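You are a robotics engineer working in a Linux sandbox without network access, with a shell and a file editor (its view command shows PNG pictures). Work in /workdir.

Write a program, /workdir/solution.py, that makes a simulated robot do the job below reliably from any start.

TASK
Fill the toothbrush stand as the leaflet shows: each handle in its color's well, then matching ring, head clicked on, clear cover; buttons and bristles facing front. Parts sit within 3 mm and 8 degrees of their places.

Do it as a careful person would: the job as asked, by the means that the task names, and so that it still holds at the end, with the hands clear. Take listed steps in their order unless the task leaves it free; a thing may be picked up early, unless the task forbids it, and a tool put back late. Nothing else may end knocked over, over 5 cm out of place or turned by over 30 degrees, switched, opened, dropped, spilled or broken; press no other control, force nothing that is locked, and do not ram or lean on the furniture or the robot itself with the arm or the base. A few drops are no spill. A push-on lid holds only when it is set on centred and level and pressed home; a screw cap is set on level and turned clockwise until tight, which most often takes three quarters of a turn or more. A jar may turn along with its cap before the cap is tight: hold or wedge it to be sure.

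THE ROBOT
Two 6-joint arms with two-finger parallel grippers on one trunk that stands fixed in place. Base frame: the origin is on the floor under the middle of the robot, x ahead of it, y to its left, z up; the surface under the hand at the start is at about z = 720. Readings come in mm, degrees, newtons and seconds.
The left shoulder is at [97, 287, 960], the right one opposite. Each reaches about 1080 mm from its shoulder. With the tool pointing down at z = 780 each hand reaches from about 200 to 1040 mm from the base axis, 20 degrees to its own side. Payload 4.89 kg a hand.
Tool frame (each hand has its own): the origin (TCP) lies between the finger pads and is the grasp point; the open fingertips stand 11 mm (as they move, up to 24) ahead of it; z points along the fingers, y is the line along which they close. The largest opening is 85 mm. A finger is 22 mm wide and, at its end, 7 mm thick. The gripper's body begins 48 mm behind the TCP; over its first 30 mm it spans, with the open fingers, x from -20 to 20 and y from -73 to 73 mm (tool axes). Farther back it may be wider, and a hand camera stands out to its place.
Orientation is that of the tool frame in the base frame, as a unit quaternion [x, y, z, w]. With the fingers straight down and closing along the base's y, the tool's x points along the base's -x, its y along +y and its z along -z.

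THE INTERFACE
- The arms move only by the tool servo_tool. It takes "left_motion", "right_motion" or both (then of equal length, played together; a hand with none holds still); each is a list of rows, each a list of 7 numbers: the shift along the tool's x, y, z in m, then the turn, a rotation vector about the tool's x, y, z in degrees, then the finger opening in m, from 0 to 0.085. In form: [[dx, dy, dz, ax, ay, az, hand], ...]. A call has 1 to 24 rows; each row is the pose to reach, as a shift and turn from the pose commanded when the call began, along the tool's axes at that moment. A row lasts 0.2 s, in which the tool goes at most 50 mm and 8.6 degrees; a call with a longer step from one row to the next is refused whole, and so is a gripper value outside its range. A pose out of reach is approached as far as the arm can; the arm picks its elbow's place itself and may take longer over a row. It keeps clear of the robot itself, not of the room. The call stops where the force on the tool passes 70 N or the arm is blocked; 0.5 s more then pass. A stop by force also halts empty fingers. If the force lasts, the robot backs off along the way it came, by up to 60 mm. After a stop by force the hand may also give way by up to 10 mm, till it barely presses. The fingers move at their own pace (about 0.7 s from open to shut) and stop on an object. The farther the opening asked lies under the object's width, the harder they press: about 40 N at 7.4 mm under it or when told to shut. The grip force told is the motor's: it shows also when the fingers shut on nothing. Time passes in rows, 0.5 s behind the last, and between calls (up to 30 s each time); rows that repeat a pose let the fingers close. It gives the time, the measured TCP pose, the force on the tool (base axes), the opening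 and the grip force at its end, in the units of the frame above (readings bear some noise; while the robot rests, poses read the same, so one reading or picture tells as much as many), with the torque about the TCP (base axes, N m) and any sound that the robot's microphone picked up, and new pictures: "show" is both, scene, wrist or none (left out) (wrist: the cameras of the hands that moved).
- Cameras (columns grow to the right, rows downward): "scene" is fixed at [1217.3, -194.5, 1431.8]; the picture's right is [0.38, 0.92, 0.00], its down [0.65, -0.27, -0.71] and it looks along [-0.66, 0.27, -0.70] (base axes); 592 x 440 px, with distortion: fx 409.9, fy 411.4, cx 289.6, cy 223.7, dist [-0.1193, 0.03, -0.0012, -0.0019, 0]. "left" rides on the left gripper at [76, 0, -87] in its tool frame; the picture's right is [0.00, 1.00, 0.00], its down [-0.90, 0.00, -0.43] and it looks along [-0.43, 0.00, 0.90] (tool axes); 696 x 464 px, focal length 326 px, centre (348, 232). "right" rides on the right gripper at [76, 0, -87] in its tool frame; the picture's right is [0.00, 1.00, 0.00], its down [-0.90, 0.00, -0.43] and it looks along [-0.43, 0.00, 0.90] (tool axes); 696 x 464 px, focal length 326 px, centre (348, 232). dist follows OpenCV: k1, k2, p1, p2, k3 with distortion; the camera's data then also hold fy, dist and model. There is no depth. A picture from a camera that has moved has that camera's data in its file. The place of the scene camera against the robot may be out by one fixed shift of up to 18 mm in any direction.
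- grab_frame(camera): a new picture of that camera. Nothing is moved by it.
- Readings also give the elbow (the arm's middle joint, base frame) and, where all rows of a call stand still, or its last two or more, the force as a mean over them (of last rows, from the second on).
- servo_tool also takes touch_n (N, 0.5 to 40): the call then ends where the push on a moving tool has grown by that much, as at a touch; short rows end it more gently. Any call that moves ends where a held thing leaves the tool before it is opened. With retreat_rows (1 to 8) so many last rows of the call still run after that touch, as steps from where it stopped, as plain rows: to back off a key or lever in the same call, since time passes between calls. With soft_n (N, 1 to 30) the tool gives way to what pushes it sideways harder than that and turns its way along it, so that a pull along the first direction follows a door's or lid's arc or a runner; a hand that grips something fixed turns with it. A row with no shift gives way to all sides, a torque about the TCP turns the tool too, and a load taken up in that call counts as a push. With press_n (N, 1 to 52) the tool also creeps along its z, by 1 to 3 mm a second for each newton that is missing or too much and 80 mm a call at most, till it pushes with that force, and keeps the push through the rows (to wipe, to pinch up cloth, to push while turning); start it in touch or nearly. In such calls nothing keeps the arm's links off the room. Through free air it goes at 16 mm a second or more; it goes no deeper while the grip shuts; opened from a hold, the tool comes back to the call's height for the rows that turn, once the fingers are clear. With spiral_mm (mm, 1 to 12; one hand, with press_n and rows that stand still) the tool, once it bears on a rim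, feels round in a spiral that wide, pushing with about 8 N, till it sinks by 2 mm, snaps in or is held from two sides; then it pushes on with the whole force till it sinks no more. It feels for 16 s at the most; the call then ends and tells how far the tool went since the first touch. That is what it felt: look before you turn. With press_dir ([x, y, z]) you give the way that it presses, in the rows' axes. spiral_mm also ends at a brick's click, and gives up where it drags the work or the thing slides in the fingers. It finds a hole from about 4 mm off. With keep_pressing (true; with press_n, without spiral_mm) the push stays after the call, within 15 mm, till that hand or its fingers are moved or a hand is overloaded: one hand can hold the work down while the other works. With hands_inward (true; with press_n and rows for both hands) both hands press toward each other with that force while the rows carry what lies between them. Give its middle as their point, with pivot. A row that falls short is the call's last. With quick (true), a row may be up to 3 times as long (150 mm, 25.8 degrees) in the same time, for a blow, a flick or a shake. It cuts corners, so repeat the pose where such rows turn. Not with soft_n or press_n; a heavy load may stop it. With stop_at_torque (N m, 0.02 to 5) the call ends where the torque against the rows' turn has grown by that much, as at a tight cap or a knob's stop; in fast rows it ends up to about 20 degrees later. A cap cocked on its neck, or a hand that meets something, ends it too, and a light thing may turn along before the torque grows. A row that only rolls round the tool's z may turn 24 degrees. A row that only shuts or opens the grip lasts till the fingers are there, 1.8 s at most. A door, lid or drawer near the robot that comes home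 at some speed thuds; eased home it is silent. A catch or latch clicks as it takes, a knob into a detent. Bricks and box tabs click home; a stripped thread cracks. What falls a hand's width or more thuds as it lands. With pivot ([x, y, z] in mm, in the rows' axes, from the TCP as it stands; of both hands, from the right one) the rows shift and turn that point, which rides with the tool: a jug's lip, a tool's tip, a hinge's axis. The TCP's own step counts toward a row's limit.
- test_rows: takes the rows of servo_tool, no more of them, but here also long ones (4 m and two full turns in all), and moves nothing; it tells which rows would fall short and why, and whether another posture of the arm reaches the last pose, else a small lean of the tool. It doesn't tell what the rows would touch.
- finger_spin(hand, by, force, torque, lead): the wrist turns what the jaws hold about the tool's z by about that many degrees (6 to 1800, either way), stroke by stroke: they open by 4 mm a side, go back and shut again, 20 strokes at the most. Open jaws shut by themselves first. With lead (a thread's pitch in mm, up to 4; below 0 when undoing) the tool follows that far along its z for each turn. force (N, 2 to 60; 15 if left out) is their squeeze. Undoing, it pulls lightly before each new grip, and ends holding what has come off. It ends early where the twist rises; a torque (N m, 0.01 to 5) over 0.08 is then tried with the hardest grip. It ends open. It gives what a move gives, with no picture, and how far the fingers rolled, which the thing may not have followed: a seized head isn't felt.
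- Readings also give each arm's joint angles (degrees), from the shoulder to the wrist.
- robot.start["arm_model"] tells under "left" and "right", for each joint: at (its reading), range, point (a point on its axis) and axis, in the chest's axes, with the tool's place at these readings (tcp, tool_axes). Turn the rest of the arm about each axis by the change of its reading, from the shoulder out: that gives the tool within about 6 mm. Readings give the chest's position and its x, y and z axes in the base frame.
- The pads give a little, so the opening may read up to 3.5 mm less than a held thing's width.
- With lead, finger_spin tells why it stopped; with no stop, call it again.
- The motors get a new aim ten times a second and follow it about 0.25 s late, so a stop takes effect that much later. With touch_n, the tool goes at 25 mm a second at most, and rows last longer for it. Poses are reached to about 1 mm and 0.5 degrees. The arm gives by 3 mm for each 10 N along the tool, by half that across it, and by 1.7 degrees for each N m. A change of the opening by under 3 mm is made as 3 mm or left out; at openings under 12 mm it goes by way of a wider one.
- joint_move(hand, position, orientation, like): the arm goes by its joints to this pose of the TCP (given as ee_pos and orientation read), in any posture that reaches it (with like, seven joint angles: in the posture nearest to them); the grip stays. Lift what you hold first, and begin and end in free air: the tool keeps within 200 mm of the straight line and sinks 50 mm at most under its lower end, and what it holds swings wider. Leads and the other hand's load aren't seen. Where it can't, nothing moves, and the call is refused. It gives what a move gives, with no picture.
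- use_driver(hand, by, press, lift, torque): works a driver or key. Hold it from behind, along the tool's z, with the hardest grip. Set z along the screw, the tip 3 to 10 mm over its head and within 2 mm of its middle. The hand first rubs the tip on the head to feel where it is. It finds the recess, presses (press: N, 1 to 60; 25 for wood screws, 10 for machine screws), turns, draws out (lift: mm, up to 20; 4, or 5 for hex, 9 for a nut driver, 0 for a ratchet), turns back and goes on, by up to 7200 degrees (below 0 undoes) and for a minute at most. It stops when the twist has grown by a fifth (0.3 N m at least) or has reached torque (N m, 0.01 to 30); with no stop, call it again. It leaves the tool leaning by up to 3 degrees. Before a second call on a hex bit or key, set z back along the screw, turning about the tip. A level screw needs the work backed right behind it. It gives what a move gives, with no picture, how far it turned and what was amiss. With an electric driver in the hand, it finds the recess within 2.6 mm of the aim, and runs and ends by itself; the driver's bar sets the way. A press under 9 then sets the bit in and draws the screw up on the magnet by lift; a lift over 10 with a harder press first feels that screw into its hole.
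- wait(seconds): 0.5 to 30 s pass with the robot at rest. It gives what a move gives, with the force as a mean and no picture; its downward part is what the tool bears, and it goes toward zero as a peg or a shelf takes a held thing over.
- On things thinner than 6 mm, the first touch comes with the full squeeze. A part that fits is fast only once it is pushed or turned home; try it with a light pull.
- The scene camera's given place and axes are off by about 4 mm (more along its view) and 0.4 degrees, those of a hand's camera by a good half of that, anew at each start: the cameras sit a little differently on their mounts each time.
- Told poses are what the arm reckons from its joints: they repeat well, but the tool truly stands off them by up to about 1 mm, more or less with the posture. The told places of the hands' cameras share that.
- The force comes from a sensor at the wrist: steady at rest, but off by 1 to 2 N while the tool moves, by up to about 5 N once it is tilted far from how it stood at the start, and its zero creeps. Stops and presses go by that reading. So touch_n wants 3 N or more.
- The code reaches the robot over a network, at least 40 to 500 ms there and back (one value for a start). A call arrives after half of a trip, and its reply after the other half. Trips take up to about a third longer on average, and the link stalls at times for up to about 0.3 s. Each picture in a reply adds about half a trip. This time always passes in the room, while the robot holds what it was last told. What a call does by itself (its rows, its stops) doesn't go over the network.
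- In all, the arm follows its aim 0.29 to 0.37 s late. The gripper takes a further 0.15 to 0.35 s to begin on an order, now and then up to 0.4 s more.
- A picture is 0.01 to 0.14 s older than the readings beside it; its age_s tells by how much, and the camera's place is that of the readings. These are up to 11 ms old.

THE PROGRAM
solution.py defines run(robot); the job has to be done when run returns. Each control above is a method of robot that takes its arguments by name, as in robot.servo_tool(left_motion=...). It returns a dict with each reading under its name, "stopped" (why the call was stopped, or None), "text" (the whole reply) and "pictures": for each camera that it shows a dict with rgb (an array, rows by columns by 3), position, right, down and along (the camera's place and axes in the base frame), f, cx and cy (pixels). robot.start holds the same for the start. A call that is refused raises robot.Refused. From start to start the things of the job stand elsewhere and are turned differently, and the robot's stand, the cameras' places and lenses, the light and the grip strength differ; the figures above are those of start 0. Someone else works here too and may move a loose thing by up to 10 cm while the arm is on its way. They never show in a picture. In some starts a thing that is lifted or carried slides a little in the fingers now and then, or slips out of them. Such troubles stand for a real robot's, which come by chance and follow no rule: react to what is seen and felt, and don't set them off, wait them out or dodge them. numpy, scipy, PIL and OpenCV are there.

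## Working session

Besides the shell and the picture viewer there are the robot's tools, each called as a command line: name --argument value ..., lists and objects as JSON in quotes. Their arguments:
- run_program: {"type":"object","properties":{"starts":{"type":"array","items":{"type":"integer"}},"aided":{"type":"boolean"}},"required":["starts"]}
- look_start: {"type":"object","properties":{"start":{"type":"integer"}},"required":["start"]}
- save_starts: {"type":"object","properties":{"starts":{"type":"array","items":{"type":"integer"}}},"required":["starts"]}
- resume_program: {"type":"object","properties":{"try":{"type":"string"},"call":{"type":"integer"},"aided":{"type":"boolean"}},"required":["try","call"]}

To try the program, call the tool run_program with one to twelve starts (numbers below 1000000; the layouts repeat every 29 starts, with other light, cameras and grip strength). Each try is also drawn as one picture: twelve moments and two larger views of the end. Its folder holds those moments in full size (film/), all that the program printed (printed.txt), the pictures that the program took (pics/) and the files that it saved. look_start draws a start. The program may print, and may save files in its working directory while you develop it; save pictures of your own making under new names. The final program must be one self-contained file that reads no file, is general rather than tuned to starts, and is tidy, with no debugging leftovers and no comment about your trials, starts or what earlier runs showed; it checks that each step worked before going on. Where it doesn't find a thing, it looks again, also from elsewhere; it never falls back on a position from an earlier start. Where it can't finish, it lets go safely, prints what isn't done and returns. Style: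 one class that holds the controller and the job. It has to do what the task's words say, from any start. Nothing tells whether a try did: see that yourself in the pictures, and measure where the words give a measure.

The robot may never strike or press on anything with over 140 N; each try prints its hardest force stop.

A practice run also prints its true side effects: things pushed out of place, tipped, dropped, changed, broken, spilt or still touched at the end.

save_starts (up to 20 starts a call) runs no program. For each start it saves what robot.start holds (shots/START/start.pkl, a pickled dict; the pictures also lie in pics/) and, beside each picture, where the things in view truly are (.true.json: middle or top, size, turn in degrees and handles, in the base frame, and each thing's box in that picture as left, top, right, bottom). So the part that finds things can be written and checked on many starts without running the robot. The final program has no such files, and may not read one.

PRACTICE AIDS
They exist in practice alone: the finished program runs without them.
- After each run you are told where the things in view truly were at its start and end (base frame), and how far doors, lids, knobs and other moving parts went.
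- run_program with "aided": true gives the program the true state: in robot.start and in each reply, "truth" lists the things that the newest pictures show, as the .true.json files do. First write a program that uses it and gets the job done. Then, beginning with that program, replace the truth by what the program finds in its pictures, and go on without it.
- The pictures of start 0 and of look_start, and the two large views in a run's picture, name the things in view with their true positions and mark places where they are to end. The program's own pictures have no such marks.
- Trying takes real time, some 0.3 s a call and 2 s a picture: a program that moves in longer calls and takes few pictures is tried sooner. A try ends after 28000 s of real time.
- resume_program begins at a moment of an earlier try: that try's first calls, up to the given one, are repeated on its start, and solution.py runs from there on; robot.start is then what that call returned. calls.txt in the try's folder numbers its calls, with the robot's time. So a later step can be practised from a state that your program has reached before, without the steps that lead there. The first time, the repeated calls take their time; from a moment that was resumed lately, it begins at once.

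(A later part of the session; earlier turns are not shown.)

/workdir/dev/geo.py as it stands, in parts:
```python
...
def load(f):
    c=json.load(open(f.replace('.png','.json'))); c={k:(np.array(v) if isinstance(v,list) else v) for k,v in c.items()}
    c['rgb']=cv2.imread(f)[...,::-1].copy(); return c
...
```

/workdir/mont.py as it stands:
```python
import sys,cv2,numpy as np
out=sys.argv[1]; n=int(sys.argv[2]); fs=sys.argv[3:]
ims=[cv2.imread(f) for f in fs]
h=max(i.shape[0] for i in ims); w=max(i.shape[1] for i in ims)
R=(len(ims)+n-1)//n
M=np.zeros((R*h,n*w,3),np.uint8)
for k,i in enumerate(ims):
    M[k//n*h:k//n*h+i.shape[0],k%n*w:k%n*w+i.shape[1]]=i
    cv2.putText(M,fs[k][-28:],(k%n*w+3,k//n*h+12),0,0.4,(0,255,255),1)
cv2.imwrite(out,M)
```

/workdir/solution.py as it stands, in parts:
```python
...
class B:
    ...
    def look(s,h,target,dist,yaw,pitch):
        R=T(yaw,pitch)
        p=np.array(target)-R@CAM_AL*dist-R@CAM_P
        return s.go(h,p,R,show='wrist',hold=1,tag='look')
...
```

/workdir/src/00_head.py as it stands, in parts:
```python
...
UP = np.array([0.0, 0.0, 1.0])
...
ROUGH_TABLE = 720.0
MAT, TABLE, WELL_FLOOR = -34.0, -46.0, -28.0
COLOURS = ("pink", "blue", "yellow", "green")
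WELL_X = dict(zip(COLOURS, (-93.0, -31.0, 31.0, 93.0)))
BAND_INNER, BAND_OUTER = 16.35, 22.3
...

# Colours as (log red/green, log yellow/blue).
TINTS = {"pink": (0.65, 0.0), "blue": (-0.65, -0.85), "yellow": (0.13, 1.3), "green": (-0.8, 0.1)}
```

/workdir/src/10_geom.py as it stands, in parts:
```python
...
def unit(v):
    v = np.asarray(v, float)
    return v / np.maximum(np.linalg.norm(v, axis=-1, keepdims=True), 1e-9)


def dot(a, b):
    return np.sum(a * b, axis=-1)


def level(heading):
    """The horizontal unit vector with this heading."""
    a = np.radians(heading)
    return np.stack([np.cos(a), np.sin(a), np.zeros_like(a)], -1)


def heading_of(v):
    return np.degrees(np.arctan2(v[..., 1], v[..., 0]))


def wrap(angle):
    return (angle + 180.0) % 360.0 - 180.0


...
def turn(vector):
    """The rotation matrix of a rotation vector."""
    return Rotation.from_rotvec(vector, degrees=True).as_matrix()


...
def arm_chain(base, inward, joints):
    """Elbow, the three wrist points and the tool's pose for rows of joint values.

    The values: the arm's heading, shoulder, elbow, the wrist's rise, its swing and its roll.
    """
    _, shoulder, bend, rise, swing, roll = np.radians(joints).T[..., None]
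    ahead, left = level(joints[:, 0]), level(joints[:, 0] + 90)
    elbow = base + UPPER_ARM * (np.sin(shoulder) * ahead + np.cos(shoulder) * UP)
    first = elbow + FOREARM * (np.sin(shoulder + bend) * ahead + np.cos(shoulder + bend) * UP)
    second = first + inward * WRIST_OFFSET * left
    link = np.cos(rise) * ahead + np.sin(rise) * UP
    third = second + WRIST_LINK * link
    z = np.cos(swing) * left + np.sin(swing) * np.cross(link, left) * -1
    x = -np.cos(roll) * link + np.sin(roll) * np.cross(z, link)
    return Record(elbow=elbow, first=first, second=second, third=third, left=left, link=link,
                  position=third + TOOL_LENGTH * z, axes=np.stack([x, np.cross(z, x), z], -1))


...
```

View /workdir/start0/pics/000_scene.png

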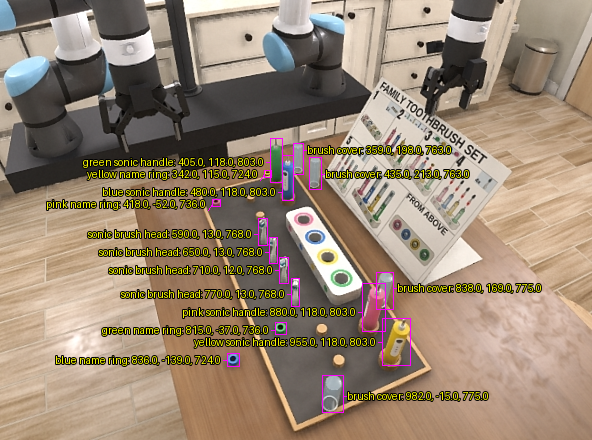

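```bash
cd /workdir; for r in runs/*; do echo $r $(ls $r/pics/*.png | wc -l); done; ls runs/004_start0/pics | head -50; cat solution.py
```

```text
runs/002_start1 3
runs/004_start0 15
runs/005_start0 29
runs/006_start0 19
runs/007_start0 14
runs/008_start0 4
runs/009_start0 11
runs/010_start3 16
000_left.json
000_left.png
000_right.json
000_right.png
000_scene.json
000_scene.png
003_right.json
003_right.png
005_right.json
005_right.png
006_right.json
006_right.png
007_right.json
007_right.png
008_right.json
008_right.png
010_right.json
010_right.png
011_right.json
011_right.png
013_right.json
013_right.png
015_right.json
015_right.png
017_right.json
017_right.png
021_right.json
021_right.png
022_right.json
022_right.png
import numpy as np, cv2, pickle, math
from scipy.spatial.transform import Rotation as Rot
np.set_printoptions(precision=1,suppress=True,linewidth=200)
CAM_P=np.array([76.,0,-87]); CAM_AL=np.array([-0.43,0,0.903])
def Rz(a): return Rot.from_euler('z',a,degrees=True).as_matrix()
def Ry(a): return Rot.from_euler('y',a,degrees=True).as_matrix()
def Rx(a): return Rot.from_euler('x',a,degrees=True).as_matrix()
DOWN=np.diag([-1.,1,-1])
def T(yaw,pitch=0): return Rz(yaw)@Ry(-pitch)@DOWN
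class B:
    def __init__(s,robot):
        s.r=robot; s.st=dict(robot.start); s.op={h:s.st[h+'_grip_width'] for h in('left','right')}
        s.cmd={h:s.pose(h) for h in('left','right')}
    def pose(s,h):
        return np.array(s.st[h+'_ee_pos'],float),Rot.from_quat(s.st[h+'_orientation']).as_matrix()
    def rep(s,h,tag):
        p,R=s.pose(h); c,Rc=s.cmd[h]
        print(tag,'t',s.st['t'],'p',p,'err',p-c,'aerr',Rot.from_matrix(R@Rc.T).as_rotvec(degrees=True),'F',s.st[h+'_contact_force'],'w',s.st[h+'_grip_width'],s.st[h+'_finger_force'],
          [l[:150] for l in s.st['text'].split('\n') if not l.startswith(('t:','left','right','chest'))])
    def go(s,h,p=None,R=None,op=None,step=45,ast=8,show=None,hold=0,tag=None,**kw):
        if op is not None: s.op[h]=op
        p=s.cmd[h][0] if p is None else np.array(p,float)
        if R is None: R=s.cmd[h][1]
        while True:
            p0,R0=s.cmd[h]
            d=R0.T@(p-p0); rv=Rot.from_matrix(R0.T@R).as_rotvec(degrees=True)
            n=max(1,int(np.ceil(max(np.linalg.norm(d)/step,np.linalg.norm(rv)/ast))))
            m=min(n,24-hold)
            rows=[[*(d*k/n/1000),*(rv*k/n),min(s.op[h],85)/1000] for k in range(1,m+1)]
            if m==n: rows+=[rows[-1]]*hold
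            a={h+'_motion':[[float(x) for x in r] for r in rows]}
            if show and m==n: a['show']=show
            res=s.r.servo_tool(**a,**kw); s.st.update(res)
            s.cmd[h]=(p0+R0@d*m/n,R0@Rot.from_rotvec(rv*m/n,degrees=True).as_matrix())
            if res['stopped'] or (m==n and tag): s.rep(h,tag)
            if res['stopped'] or 'press_n' in kw: s.cmd[h]=s.pose(h); return res
            if m==n: return res
    def look(s,h,target,dist,yaw,pitch):
        R=T(yaw,pitch)
        p=np.array(target)-R@CAM_AL*dist-R@CAM_P
        return s.go(h,p,R,show='wrist',hold=1,tag='look')
    def wait(s,h,t=0.5,tag='wait'):
        s.st.update(s.r.wait(seconds=t)); s.rep(h,tag)
    def truth(s,key):
        r=s.r.grab_frame(camera='scene')
        for t in r.get('truth',[]):
            if key in t['name']: print('   ',t['name'],t['centre'],t['yaw'],t['tilt'],t['foot_top_z'])
    def fine(s,h,p,R=None,tag=None,**kw):
        if R is None: R=s.cmd[h][1]
        for k in range(4):
            s.cmd[h]=s.pose(h); s.go(h,p,R,hold=1)
            if np.linalg.norm(s.pose(h)[0]-p)<.35: break
        s.cmd[h]=(np.array(p,float),R)
        if tag: s.rep(h,tag+str(k))
def run(robot):
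    b=B(robot); h='right'; Z=np.array([0,0,1.])
    b.go(h,[500,-150,1100],T(90))
    b.go('left',[500,250,1150],T(-90,30))
    b.look('left',[500,-150,1150],330,-90,64.5)
    for op in (85,50,35,27,20,14):
        b.go(h,op=op); robot.grab_frame(camera='left')
    b.go(h,R=T(0),op=27,hold=1,tag='side');robot.grab_frame(camera='left')
    b.go(h,R=T(-90),hold=1,tag='back');robot.grab_frame(camera='left')
    b.go(h,[480,-200,1000],T(0),op=85)
    for p,yaw in (([483,-263,724],45),([548,-251,724],45)):
        R=T(yaw,35); 
        b.go(h,np.array(p)+[-30,-30,150],R)
        b.go(h,np.array(p)+[0,0,45],R,show='wrist',hold=1,tag='ring')
        b.go(h,np.array(p)+[0,0,20],T(yaw),show='wrist',hold=1,tag='ring')
        b.go(h,np.array(p)+[0,0,150])
```

```bash
cd /workdir; python mont.py pics/m.png 3 $(ls runs/004_start0/pics/0*_right.png | sed -n 2,10p); python mont.py pics/m2.png 3 $(ls runs/005_start0/pics/0*_right.png | sed -n 2,13p)
```

```text
(no output)
```

View /workdir/pics/m.png

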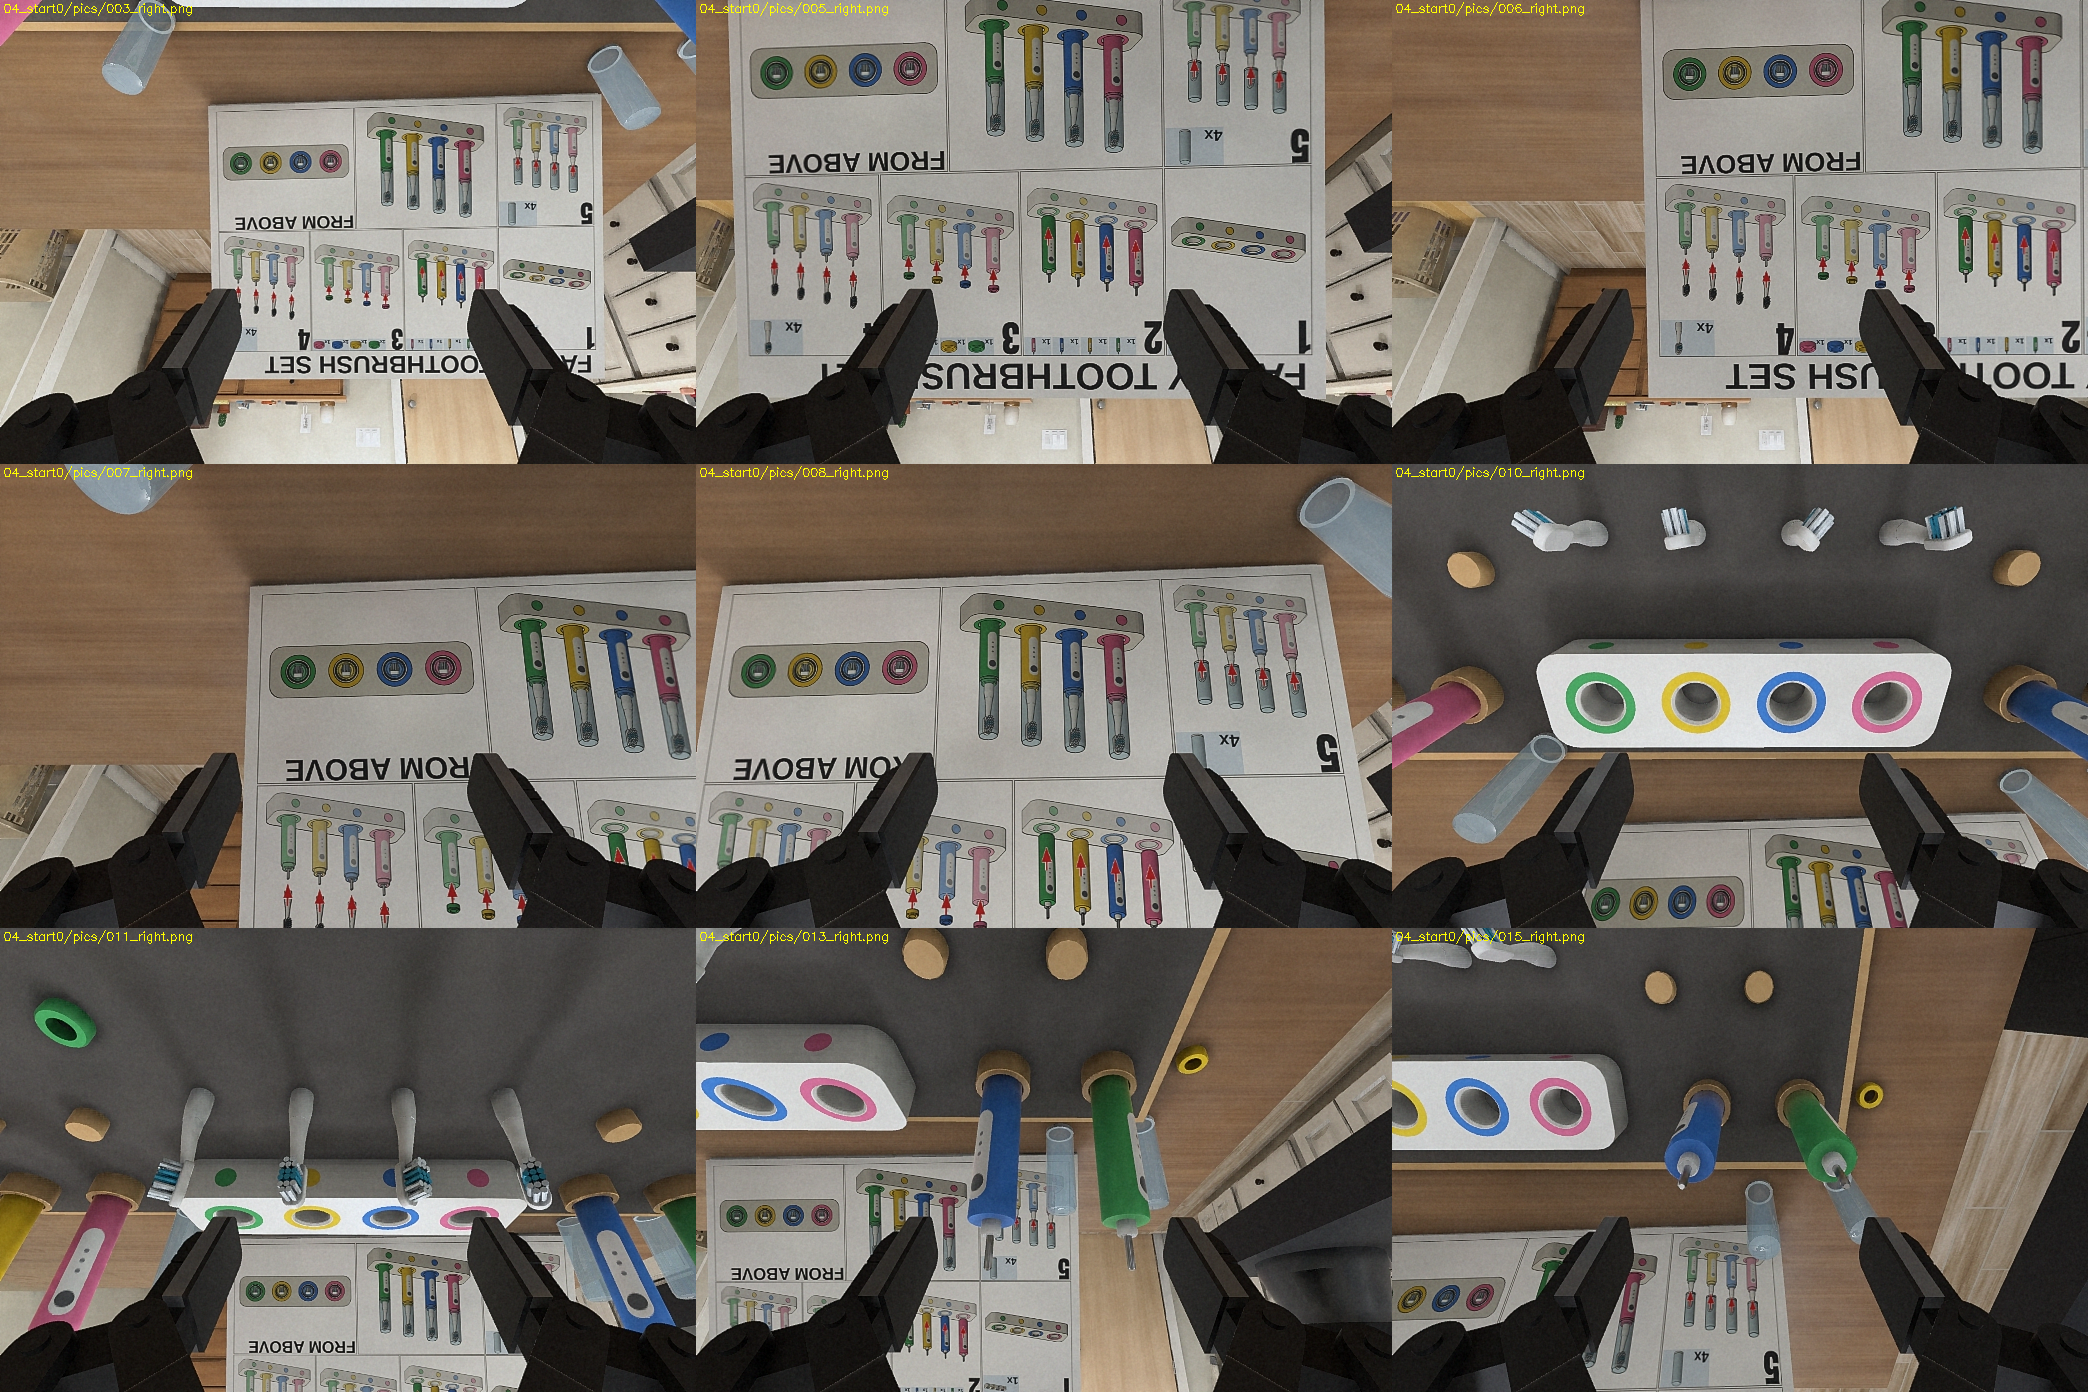

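View /workdir/pics/m2.png

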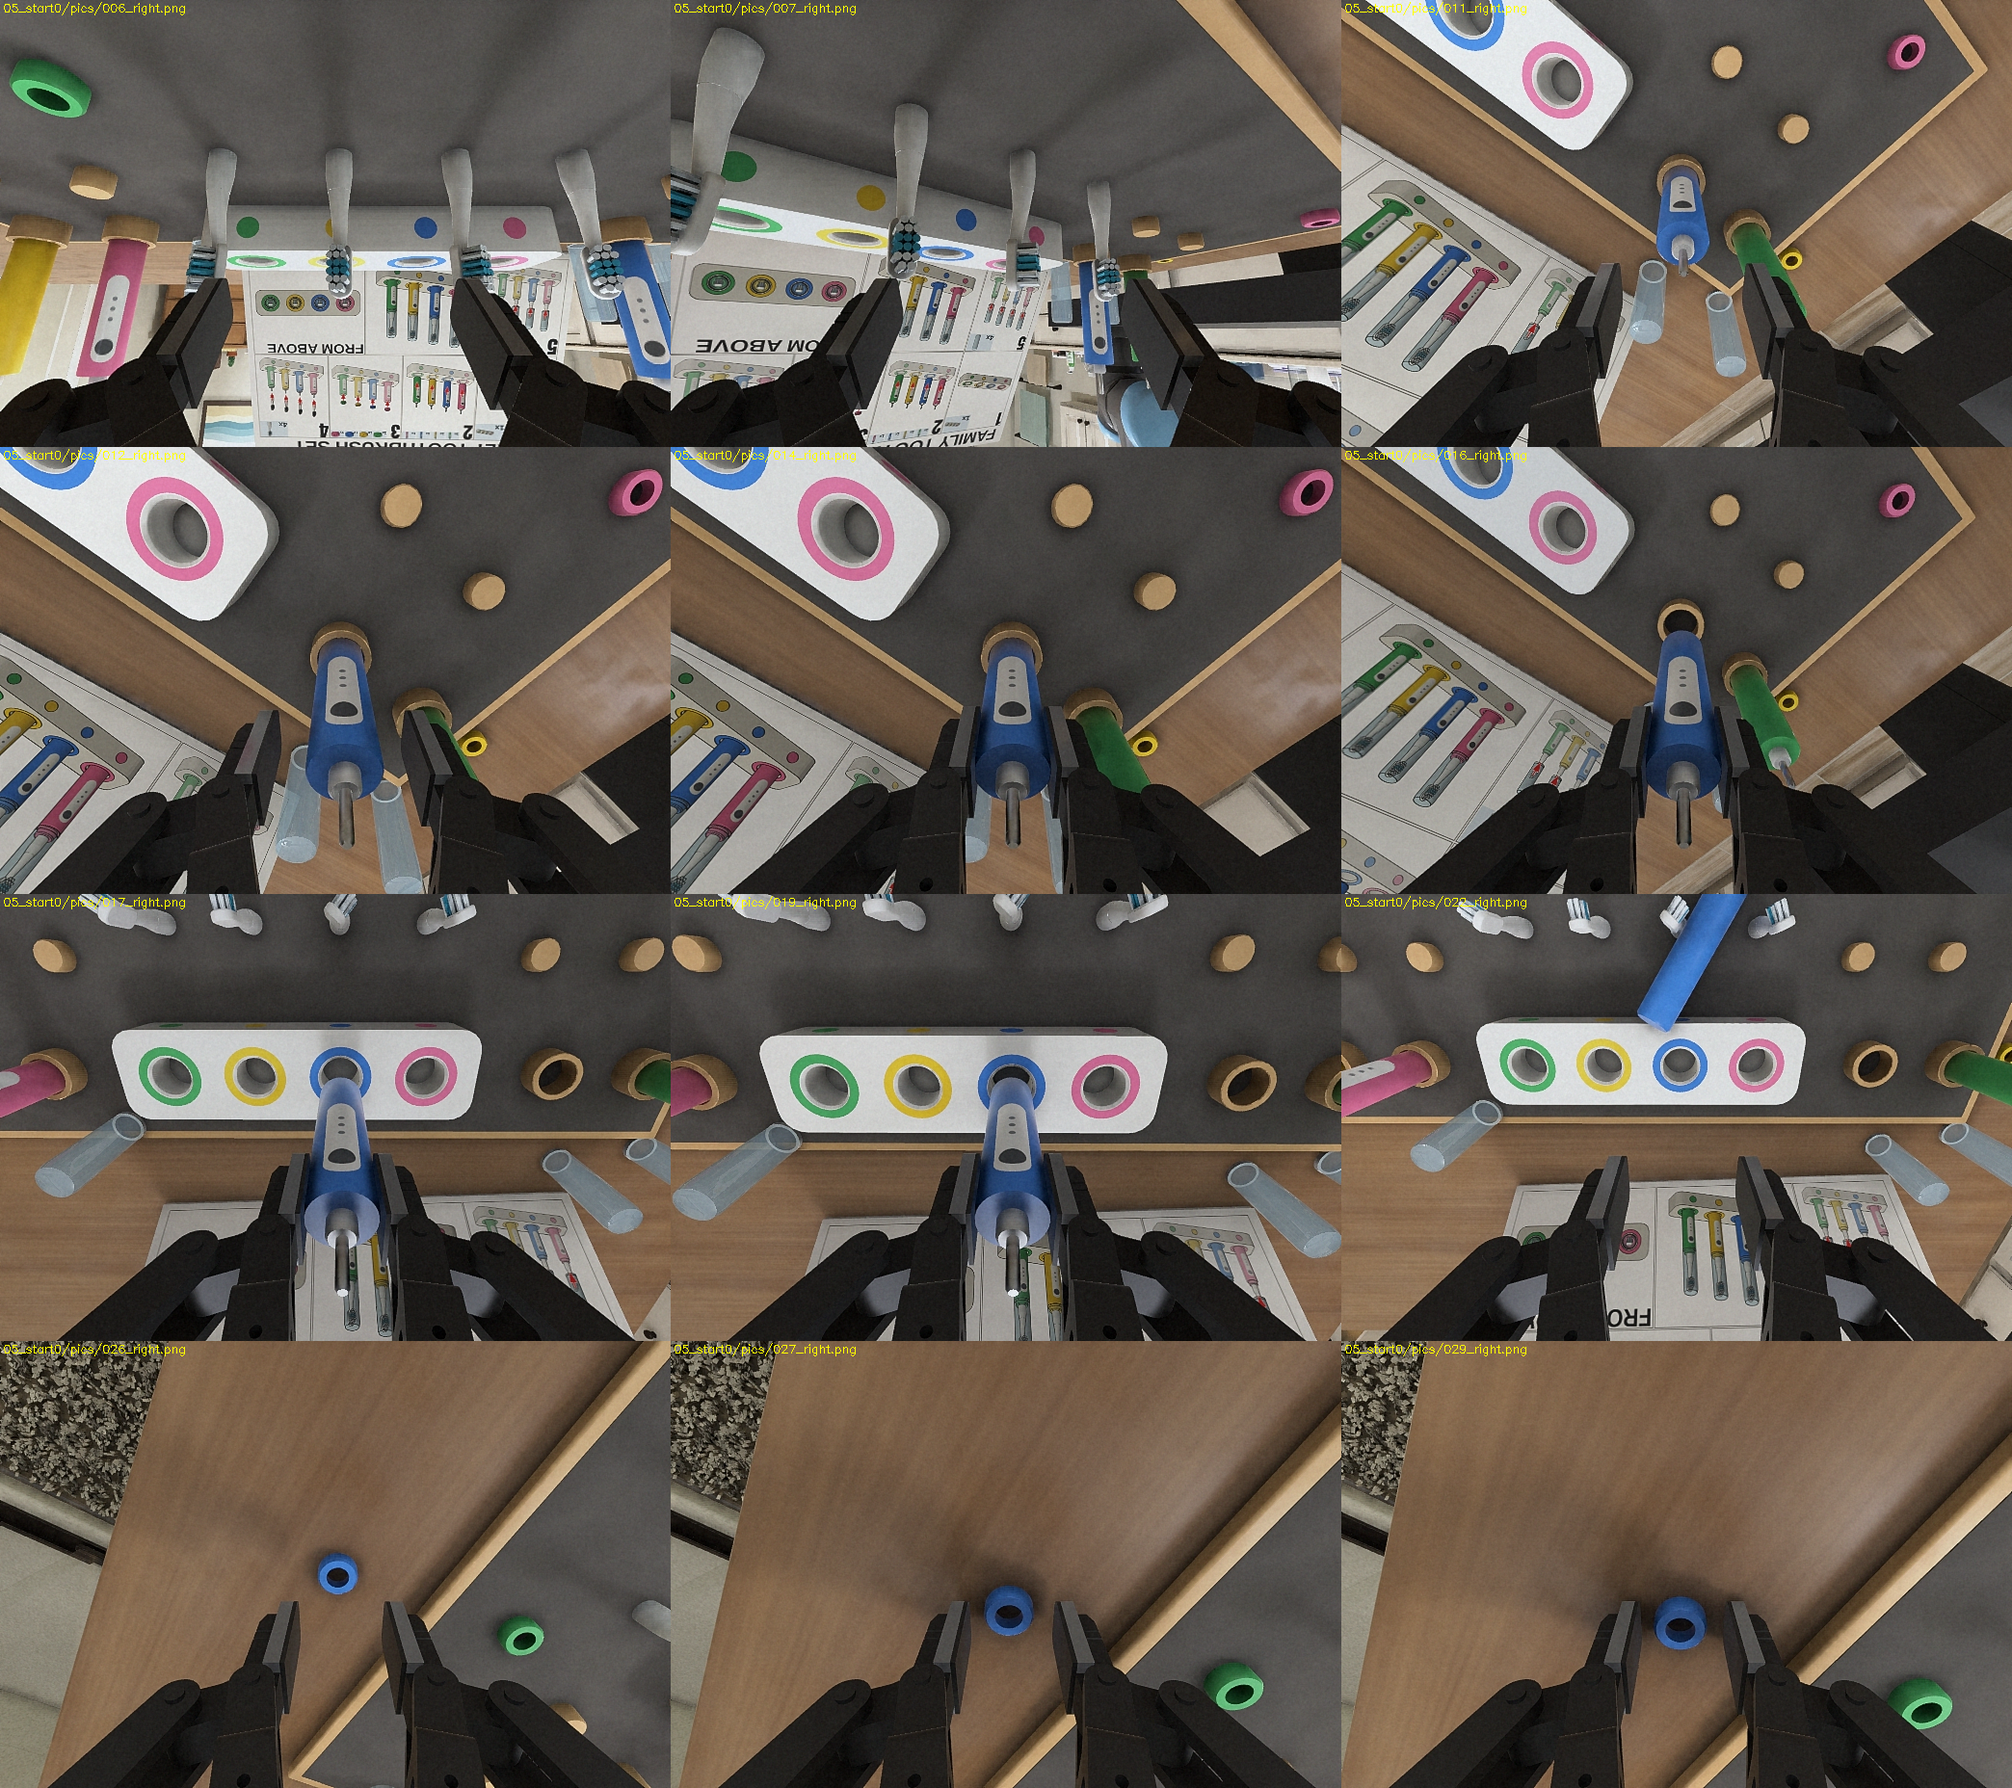

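```bash
cd /workdir; python mont.py pics/m3.png 5 $(for s in $(seq 1 20); do echo shots/$s/pics/000_scene.png; done); python -c "
import cv2
i=cv2.imread('pics/m3.png'); cv2.imwrite('pics/m3.png',cv2.resize(i,None,fx=0.7,fy=0.7,interpolation=cv2.INTER_AREA))"
```

```text
(no output)
```

View /workdir/pics/m3.png

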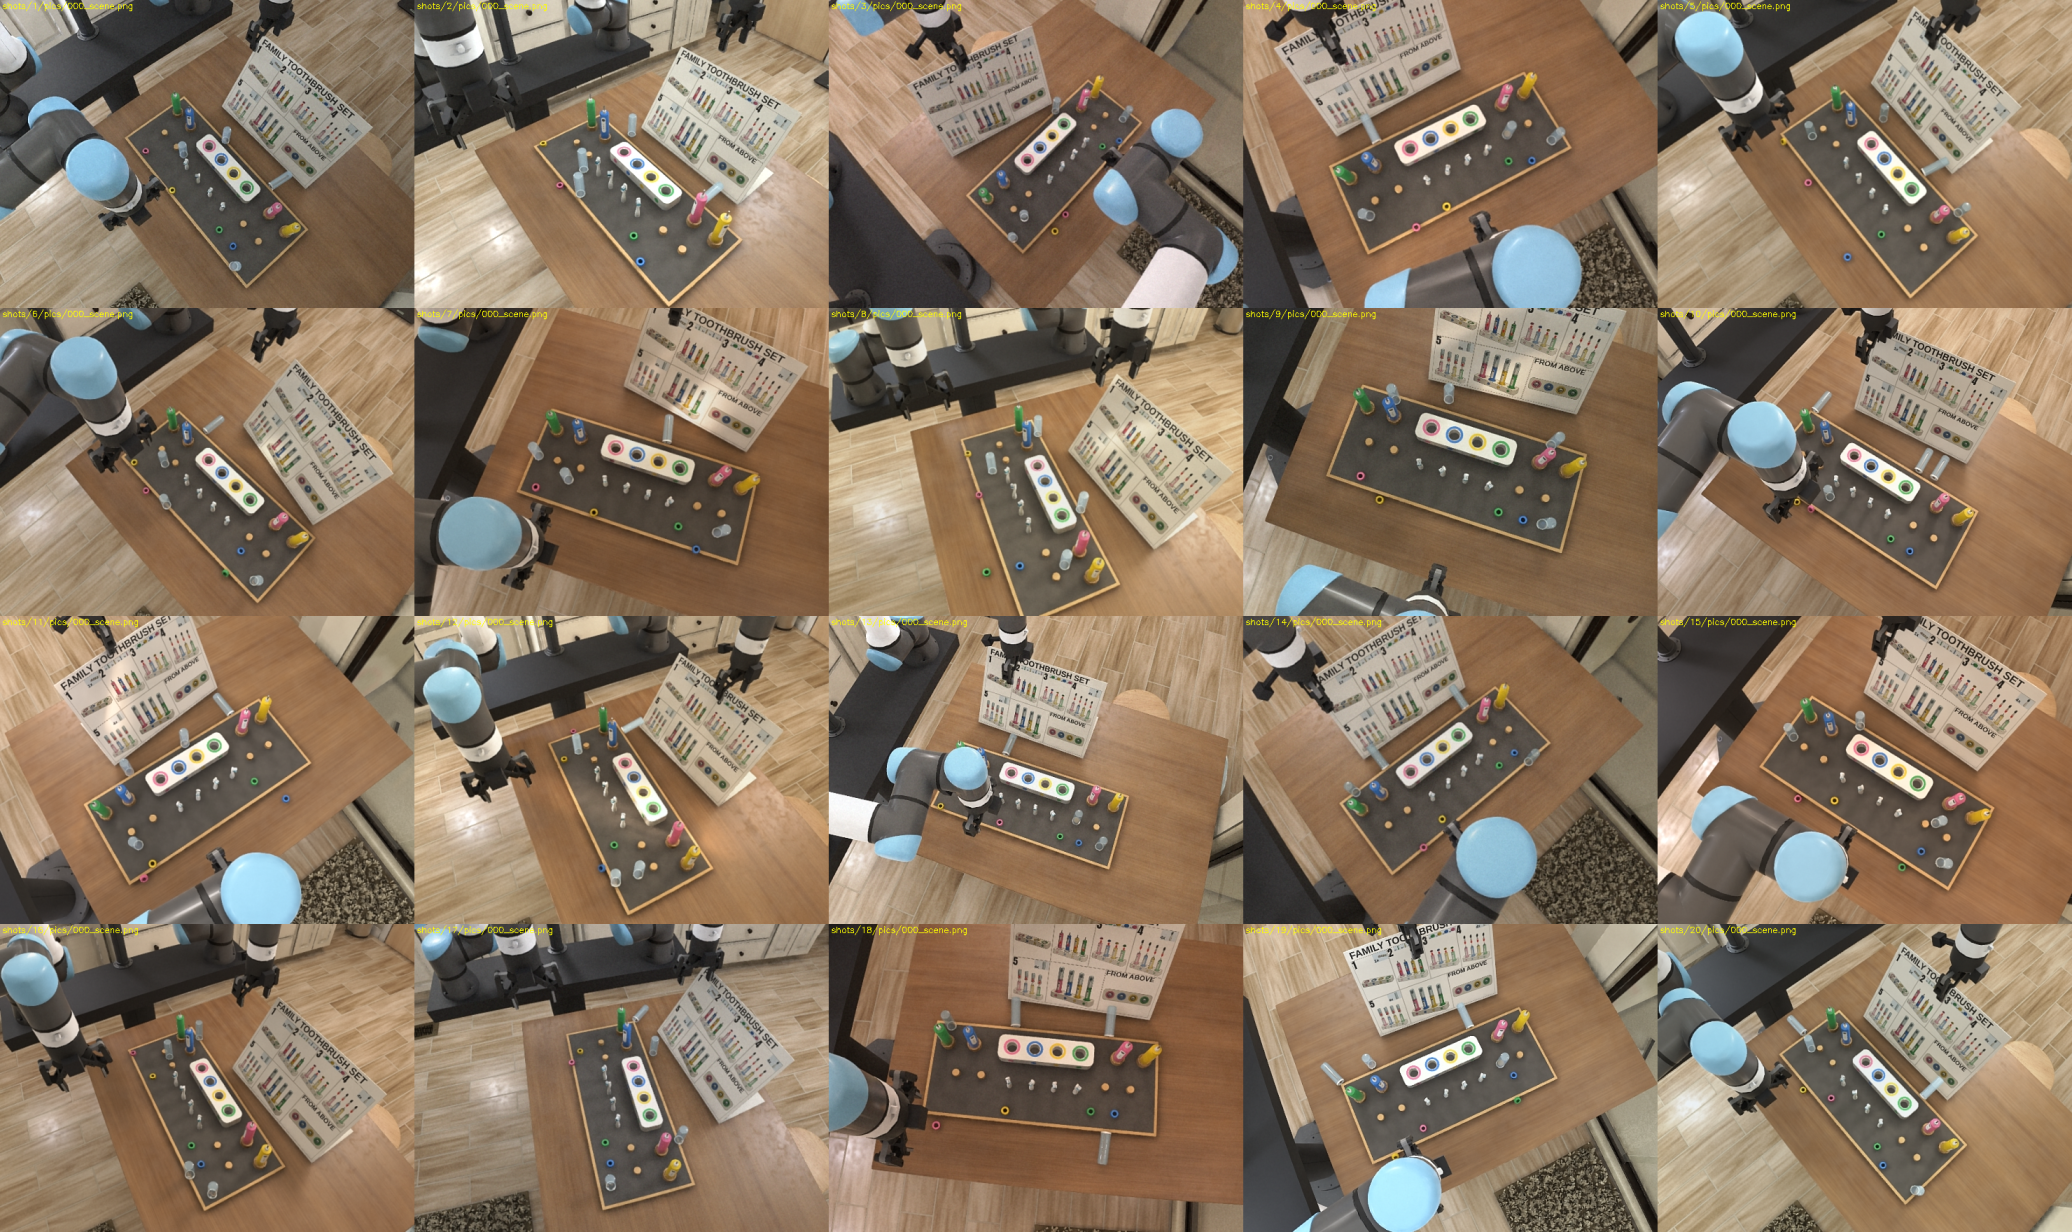

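```bash
cd /workdir; cat > src/20_views.py <<'EOF'


# ---------------------------------------------------------------- pictures

def view_of(picture, white=None):
    """A picture with its camera and its tints, balanced so that this colour counts as white."""
    rgb = np.asarray(picture["rgb"], np.float32)
    axes = np.column_stack([picture[name] for name in ("right", "down", "along")])
    view = Record(rgb=rgb, told_position=np.array(picture["position"], float),
                  told_axes=Rotation.from_matrix(axes).as_matrix(),
                  focal=np.array([picture["f"], picture.get("fy", picture["f"])], float),
                  centre=np.array([picture["cx"], picture["cy"]]) - 0.5,
                  dist=picture.get("dist"), free=np.ones(rgb.shape[:2], np.float32))
    remount(view, np.zeros(6))
    balance(view, np.ones(3) if white is None else white)
    return view


def remount(view, error):
    """Corrects the camera's place by a shift and a turn in its own axes."""
    view.position = view.told_position + view.told_axes @ error[:3]
    view.axes = view.told_axes @ turn(error[3:])


def balance(view, white):
    smooth = cv2.GaussianBlur(view.rgb, (0, 0), 0.8) * np.float32(np.mean(white) / white)
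    red, green, blue = np.moveaxis(np.log(smooth + 4), -1, 0)
    view.tint = np.stack([red - green, (red + green) / 2 - blue], -1)
    view.light = smooth.mean(-1)
    view.masks = {}


def project(view, points):
    """The pixels of points; those behind the camera or far aside land outside the picture."""
    local = (points - view.position) @ view.axes
    flat = np.clip(local[..., :2] / np.maximum(local[..., 2:], 1e-6), -30, 30)
    if view.dist is not None:
        k1, k2, p1, p2, _ = view.dist
        x, y, r = flat[..., :1], flat[..., 1:], np.minimum(dot(flat, flat), 1.5)[..., None]
        flat = flat * (1 + k1 * r + k2 * r * r + 2 * p1 * y + 2 * p2 * x) + r * np.array([p2, p1])
    return view.centre + view.focal * flat


def sample(image, pixels):
    """The image's values at these pixels; zero outside it."""
    flat = pixels.reshape(-1, 2).astype(np.float32)
    padded = np.resize(flat, (len(flat) // 1024 + 1, 1024, 2))
    values = cv2.remap(image, padded, None, cv2.INTER_LINEAR)
    return values.reshape(-1, *image.shape[2:])[:len(flat)].reshape(
        pixels.shape[:-1] + image.shape[2:])


def ramp(values, low, high):
    return np.clip((values - low) / (high - low), 0, 1)


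def mask_of(view, look):
    """From 0 to 1, how much each pixel has this look."""
    if look not in view.masks:
        a, b = view.tint[..., 0], view.tint[..., 1]
        hue, spread, least = LOOKS[look]
        off = np.abs(wrap(np.degrees(np.arctan2(b, a)) - hue))
        mask = ramp(off, 1.25 * spread, 0.75 * spread) * ramp(np.hypot(a, b), 0.7 * least, 1.3 * least)
        view.masks[look] = mask.astype(np.float32)
    return view.masks[look]


def grid_of(frame, xs, ys, height):
    """Points of a level grid in a frame, with x along the first index."""
    local = np.stack(np.broadcast_arrays(xs[:, None], ys[None], height), -1)
    return frame.origin + local @ frame.axes.T


def peaks_of(score, count, apart):
    """The indices of the highest local maxima."""
    tops = np.argwhere((score == ndimage.maximum_filter(score, apart)) & (score > 0))
    return tops[np.argsort(-score[tuple(tops.T)])[:count]]


def edges_along(view, mask, pixels, normals, reach):
    """How far along each normal the mask ends at a colour step, and how plain that step is."""
    steps = np.arange(-reach - 2.0, reach + 2.1, 0.5)
    lines = pixels[:, None] + steps[:, None] * normals[:, None]
    colour, inside = sample(view.rgb, lines), sample(mask, lines)
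    slope = np.linalg.norm(colour[:, 2:] - colour[:, :-2], axis=-1)
    drop = np.maximum(inside[:, :-8] - inside[:, 8:], 0)
    best = np.argmax(slope[:, 3:-3] * drop * np.exp(-(steps[4:-4] / reach) ** 2), axis=1)
    rows = np.arange(len(pixels))[:, None]
    around = best[:, None] + np.arange(7)
    weight = slope[rows, around] ** 2 + 1e-6
    offset = dot(weight, steps[1:-1][around]) / weight.sum(1)
    free = sample(view.free, lines[rows, best[:, None] + (0, 4, 8)]).min(1) > 0.99
    return offset, free * drop[rows[:, 0], best] * ramp(slope[rows, around].max(1), 2, 12)


# ---------------------------------------------------------------- the stand

def stand_at(values):
    return Record(origin=np.array(values[:3], float), axes=turn(values[3] * UP))


def spot_stand(view):
    """The stand's place from the row of its four colour bands, or None."""
    floor = stand_at([0, 0, ROUGH_TABLE - TABLE, 0])
    points = grid_of(floor, np.arange(200, 1200, 3.0), np.arange(-900, 900, 3.0), 0.0)
    pixels = project(view, points)
    radius = 3 * np.hypot(*np.mgrid[-11:12, -11:12])
    band, rest = (radius > 15.5) & (radius < 23), (radius < 11) | (abs(radius - 29) < 3)
    kernel = np.float32(band / band.sum() - rest / rest.sum())
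    tint = cv2.GaussianBlur(sample(view.tint, pixels), (0, 0), 0.7)
    scores = {colour: cv2.filter2D(np.float32(tint @ level(LOOKS[colour][0])[:2]), -1, kernel)
              / LOOKS[colour][2] for colour in COLOURS}
    best, found = 0.25, None
    for first in peaks_of(scores["pink"], 12, 9):
        for last in peaks_of(scores["green"], 12, 9):
            if abs(3 * np.linalg.norm(last - first) - 186) < 14:
                wells = np.rint(np.linspace(first, last, 4)).astype(int)
                score = min(scores[c][i - 1:i + 2, j - 1:j + 2].max(initial=0)
                            for c, (i, j) in zip(COLOURS, wells))
                if score > best:
                    a, b = points[tuple(first)], points[tuple(last)]
                    best, found = score, stand_at([*(a + b) / 2, heading_of(b - a)])
    return found


def band_edges(view, stand, reach):
    """Points of the colour bands' outer edges in the stand's frame, and where the view has them."""
    round_about = level(np.arange(0, 360, 12.0))
    found = []
    for colour in COLOURS:
        local = np.array([WELL_X[colour], 0, 0]) + BAND_OUTER * round_about
        pixels, ahead = (project(view, stand.origin + p @ stand.axes.T)
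                         for p in (local, local + np.cross(UP, round_about)))
        normals = unit(ahead - pixels)[:, ::-1] * (-1, 1)
        offset, plain = edges_along(view, mask_of(view, colour), pixels, normals, reach)
        found.append((local, pixels + offset[:, None] * normals, normals, plain))
    local, pixels, normals, plain = (np.concatenate(column) for column in zip(*found))
    good = plain > 0.4
    return Record(view=view, local=local[good], pixels=pixels[good], normals=normals[good])


def edge_misses(edges, origin, axes):
    return dot(project(edges.view, origin + edges.local @ axes.T) - edges.pixels, edges.normals)
EOF
python - <<'EOF'
import re
s=open('/workdir/src/00_head.py').read()
i=s.index('# Colours as')
s=s[:i]+'''# Looks in the plane of log(red/green) and log(yellow/blue): hue, its spread, least strength.
LOOKS = {"pink": (0.0, 25.0, 0.3), "blue": (-127.0, 22.0, 0.45), "yellow": (85.0, 13.0, 0.7),
         "green": (170.0, 35.0, 0.3)}
'''
open('/workdir/src/00_head.py','w').write(s)
s=open('/workdir/src/10_geom.py').read()
s=s.replace("np.cross(link, left) * -1","np.cross(left, link)")
open('/workdir/src/10_geom.py','w').write(s)
EOF
cat > build.sh <<'EOF'
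#!/bin/bash
# build.sh [tail]  -> solution.py (plus optional dev tail); dev/lib.py = plain copy for offline use
cd /workdir
cat src/[0-9]*.py > dev/lib.py
cat dev/lib.py $@ > solution.py
python -m py_compile solution.py && wc -l solution.py
EOF
chmod +x build.sh; cat src/[0-9]*.py > dev/lib.py
cat > dev/t_stand.py <<'EOF'
import sys,pickle,json,time; sys.path.insert(0,'/workdir/dev')
from lib import *
np.set_printoptions(precision=1,suppress=True,linewidth=200)
for s in range(40):
    st=pickle.load(open(f'/workdir/shots/{s}/start.pkl','rb'))
    th=json.load(open(f'/workdir/shots/{s}/pics/000_scene.true.json'))['things']
    g=[t for t in th if t['name']=='green sonic handle'][0]
    yaw=g['yaw']+55; o=np.array(g['centre'])+turn(yaw*UP)@[275,-5,0]
    out=[]
    for c in ('scene','left','right'):
        t0=time.time(); r=spot_stand(view_of(st['pictures'][c]))
        out.append(None if r is None else np.r_[(r.origin-o)[:2],wrap(heading_of(r.axes[:,0])-yaw)])
    print(s,*out,round(time.time()-t0,2))
EOF
python dev/t_stand.py
```

```text
0 [  9. -14.   0.] [0.  2.5 0.9] [4.5 7.  0. ] 0.11
1 [-1.5  6.   0. ] [ 1.5 -3.   0. ] [ 0. -3.  0.] 0.11
2 [-18.   9.   0.] [0. 0. 0.] [-1.5  3.   0. ] 0.11
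3 [ 3.  -3.5 -0.9] [ 3. -2.  0.] [ 0. -2.  0.] 0.11
4 [ 6.   5.5 -0.9] None [ 0. -2.  0.] 0.11
5 [-3. 18.  0.] [-1.5 -6.   0. ] [-3. -3.  0.] 0.12
6 [ 3. -5.  0.] [ 3. -2.  0.] None 0.12
7 [-4.5 23.   0. ] [-1.5 -2.5 -0.9] [ 0.  -2.5 -0.9] 0.12
8 [-4.5  9.   0. ] [-3.  -1.5  0.9] None 0.11
9 [-1.5 15.   0. ] [ 1.5 -1.5 -0.9] None 0.11
10 [-4.5 -5.5 -0.9] None [ 3. -1.  0.] 0.11
11 [-5. 11.  0.] [4. 2. 0.] [-0.5  2.   0. ] 0.11
12 [-13.5  18.5   0.9] [ 3. -1.  0.] None 0.11
13 [-1.5  0.   0. ] None [0. 0. 0.] 0.11
14 [ 4.5 11.   0. ] None [4.5 3.5 0.9] 0.12
15 [-1.5 -3.   0. ] None [ 3. -3.  0.] 0.11
16 [-7.5  6.   0. ] None [0. 0. 0.] 0.11
17 [-33.  14.   0.] None [0. 2. 0.] 0.12
18 [-0.5  8.   0. ] [ 1. -1.  0.] None 0.11
19 [-10.5   9.    0. ] [ 3.  -1.5 -0.9] [-3.  0.  0.] 0.11
20 [-6. -6.  0.] [1.5 0.  0. ] [ 1.5 -3.   0. ] 0.11
21 [-1.5  6.   0. ] [-1.5  0.   0. ] None 0.11
22 [ 3. 12.  0.] [-3.  3.  0.] None 0.11
23 [-15.  14.   0.] [ 3. -4.  0.] [ 4.5  3.5 -0.9] 0.1
24 [0. 3. 0.] [ 0. -3.  0.] [1.5 3.  0. ] 0.1
25 [-10.5  16.6   0. ] [0.  0.1 0. ] None 0.11
26 [-6. -3.  0.] [-3. -3.  0.] None 0.11
27 [-10.5   7.    0. ] [ 0.  -0.5 -0.9] [4.5 2.5 0.9] 0.11
28 [-18.  36.   0.] [0. 0. 0.] [1.5 3.  0. ] 0.1
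29 [-7.5  1.   0. ] [0. 7. 0.] None 0.11
30 [3. 3. 0.] [0. 0. 0.] [-4.5 -3.   0. ] 0.11
31 [-1.5  6.   0. ] [-3.  3.  0.] None 0.11
32 None [ 3.  -0.5 -0.9] None 0.11
33 [-13.5  16.    0. ] None None 0.11
34 [-1.5 -3.   0. ] [ 3. -3.  0.] [ 0. -3.  0.] 0.11
35 [12.  7.  0.] [-1.5 -3.5 -0.9] [1.5 4.  0. ] 0.12
36 [7.5 8.  0. ] [3. 2. 0.] [0. 2. 0.] 0.12
37 [-10.5   0.    0. ] None None 0.11
38 [-1.5 15.   0. ] [ 3. -3.  0.] [ 0. -3.  0.] 0.11
39 [-1.5  0.5 -0.9] [1.5 0.5 0.9] None 0.11
```

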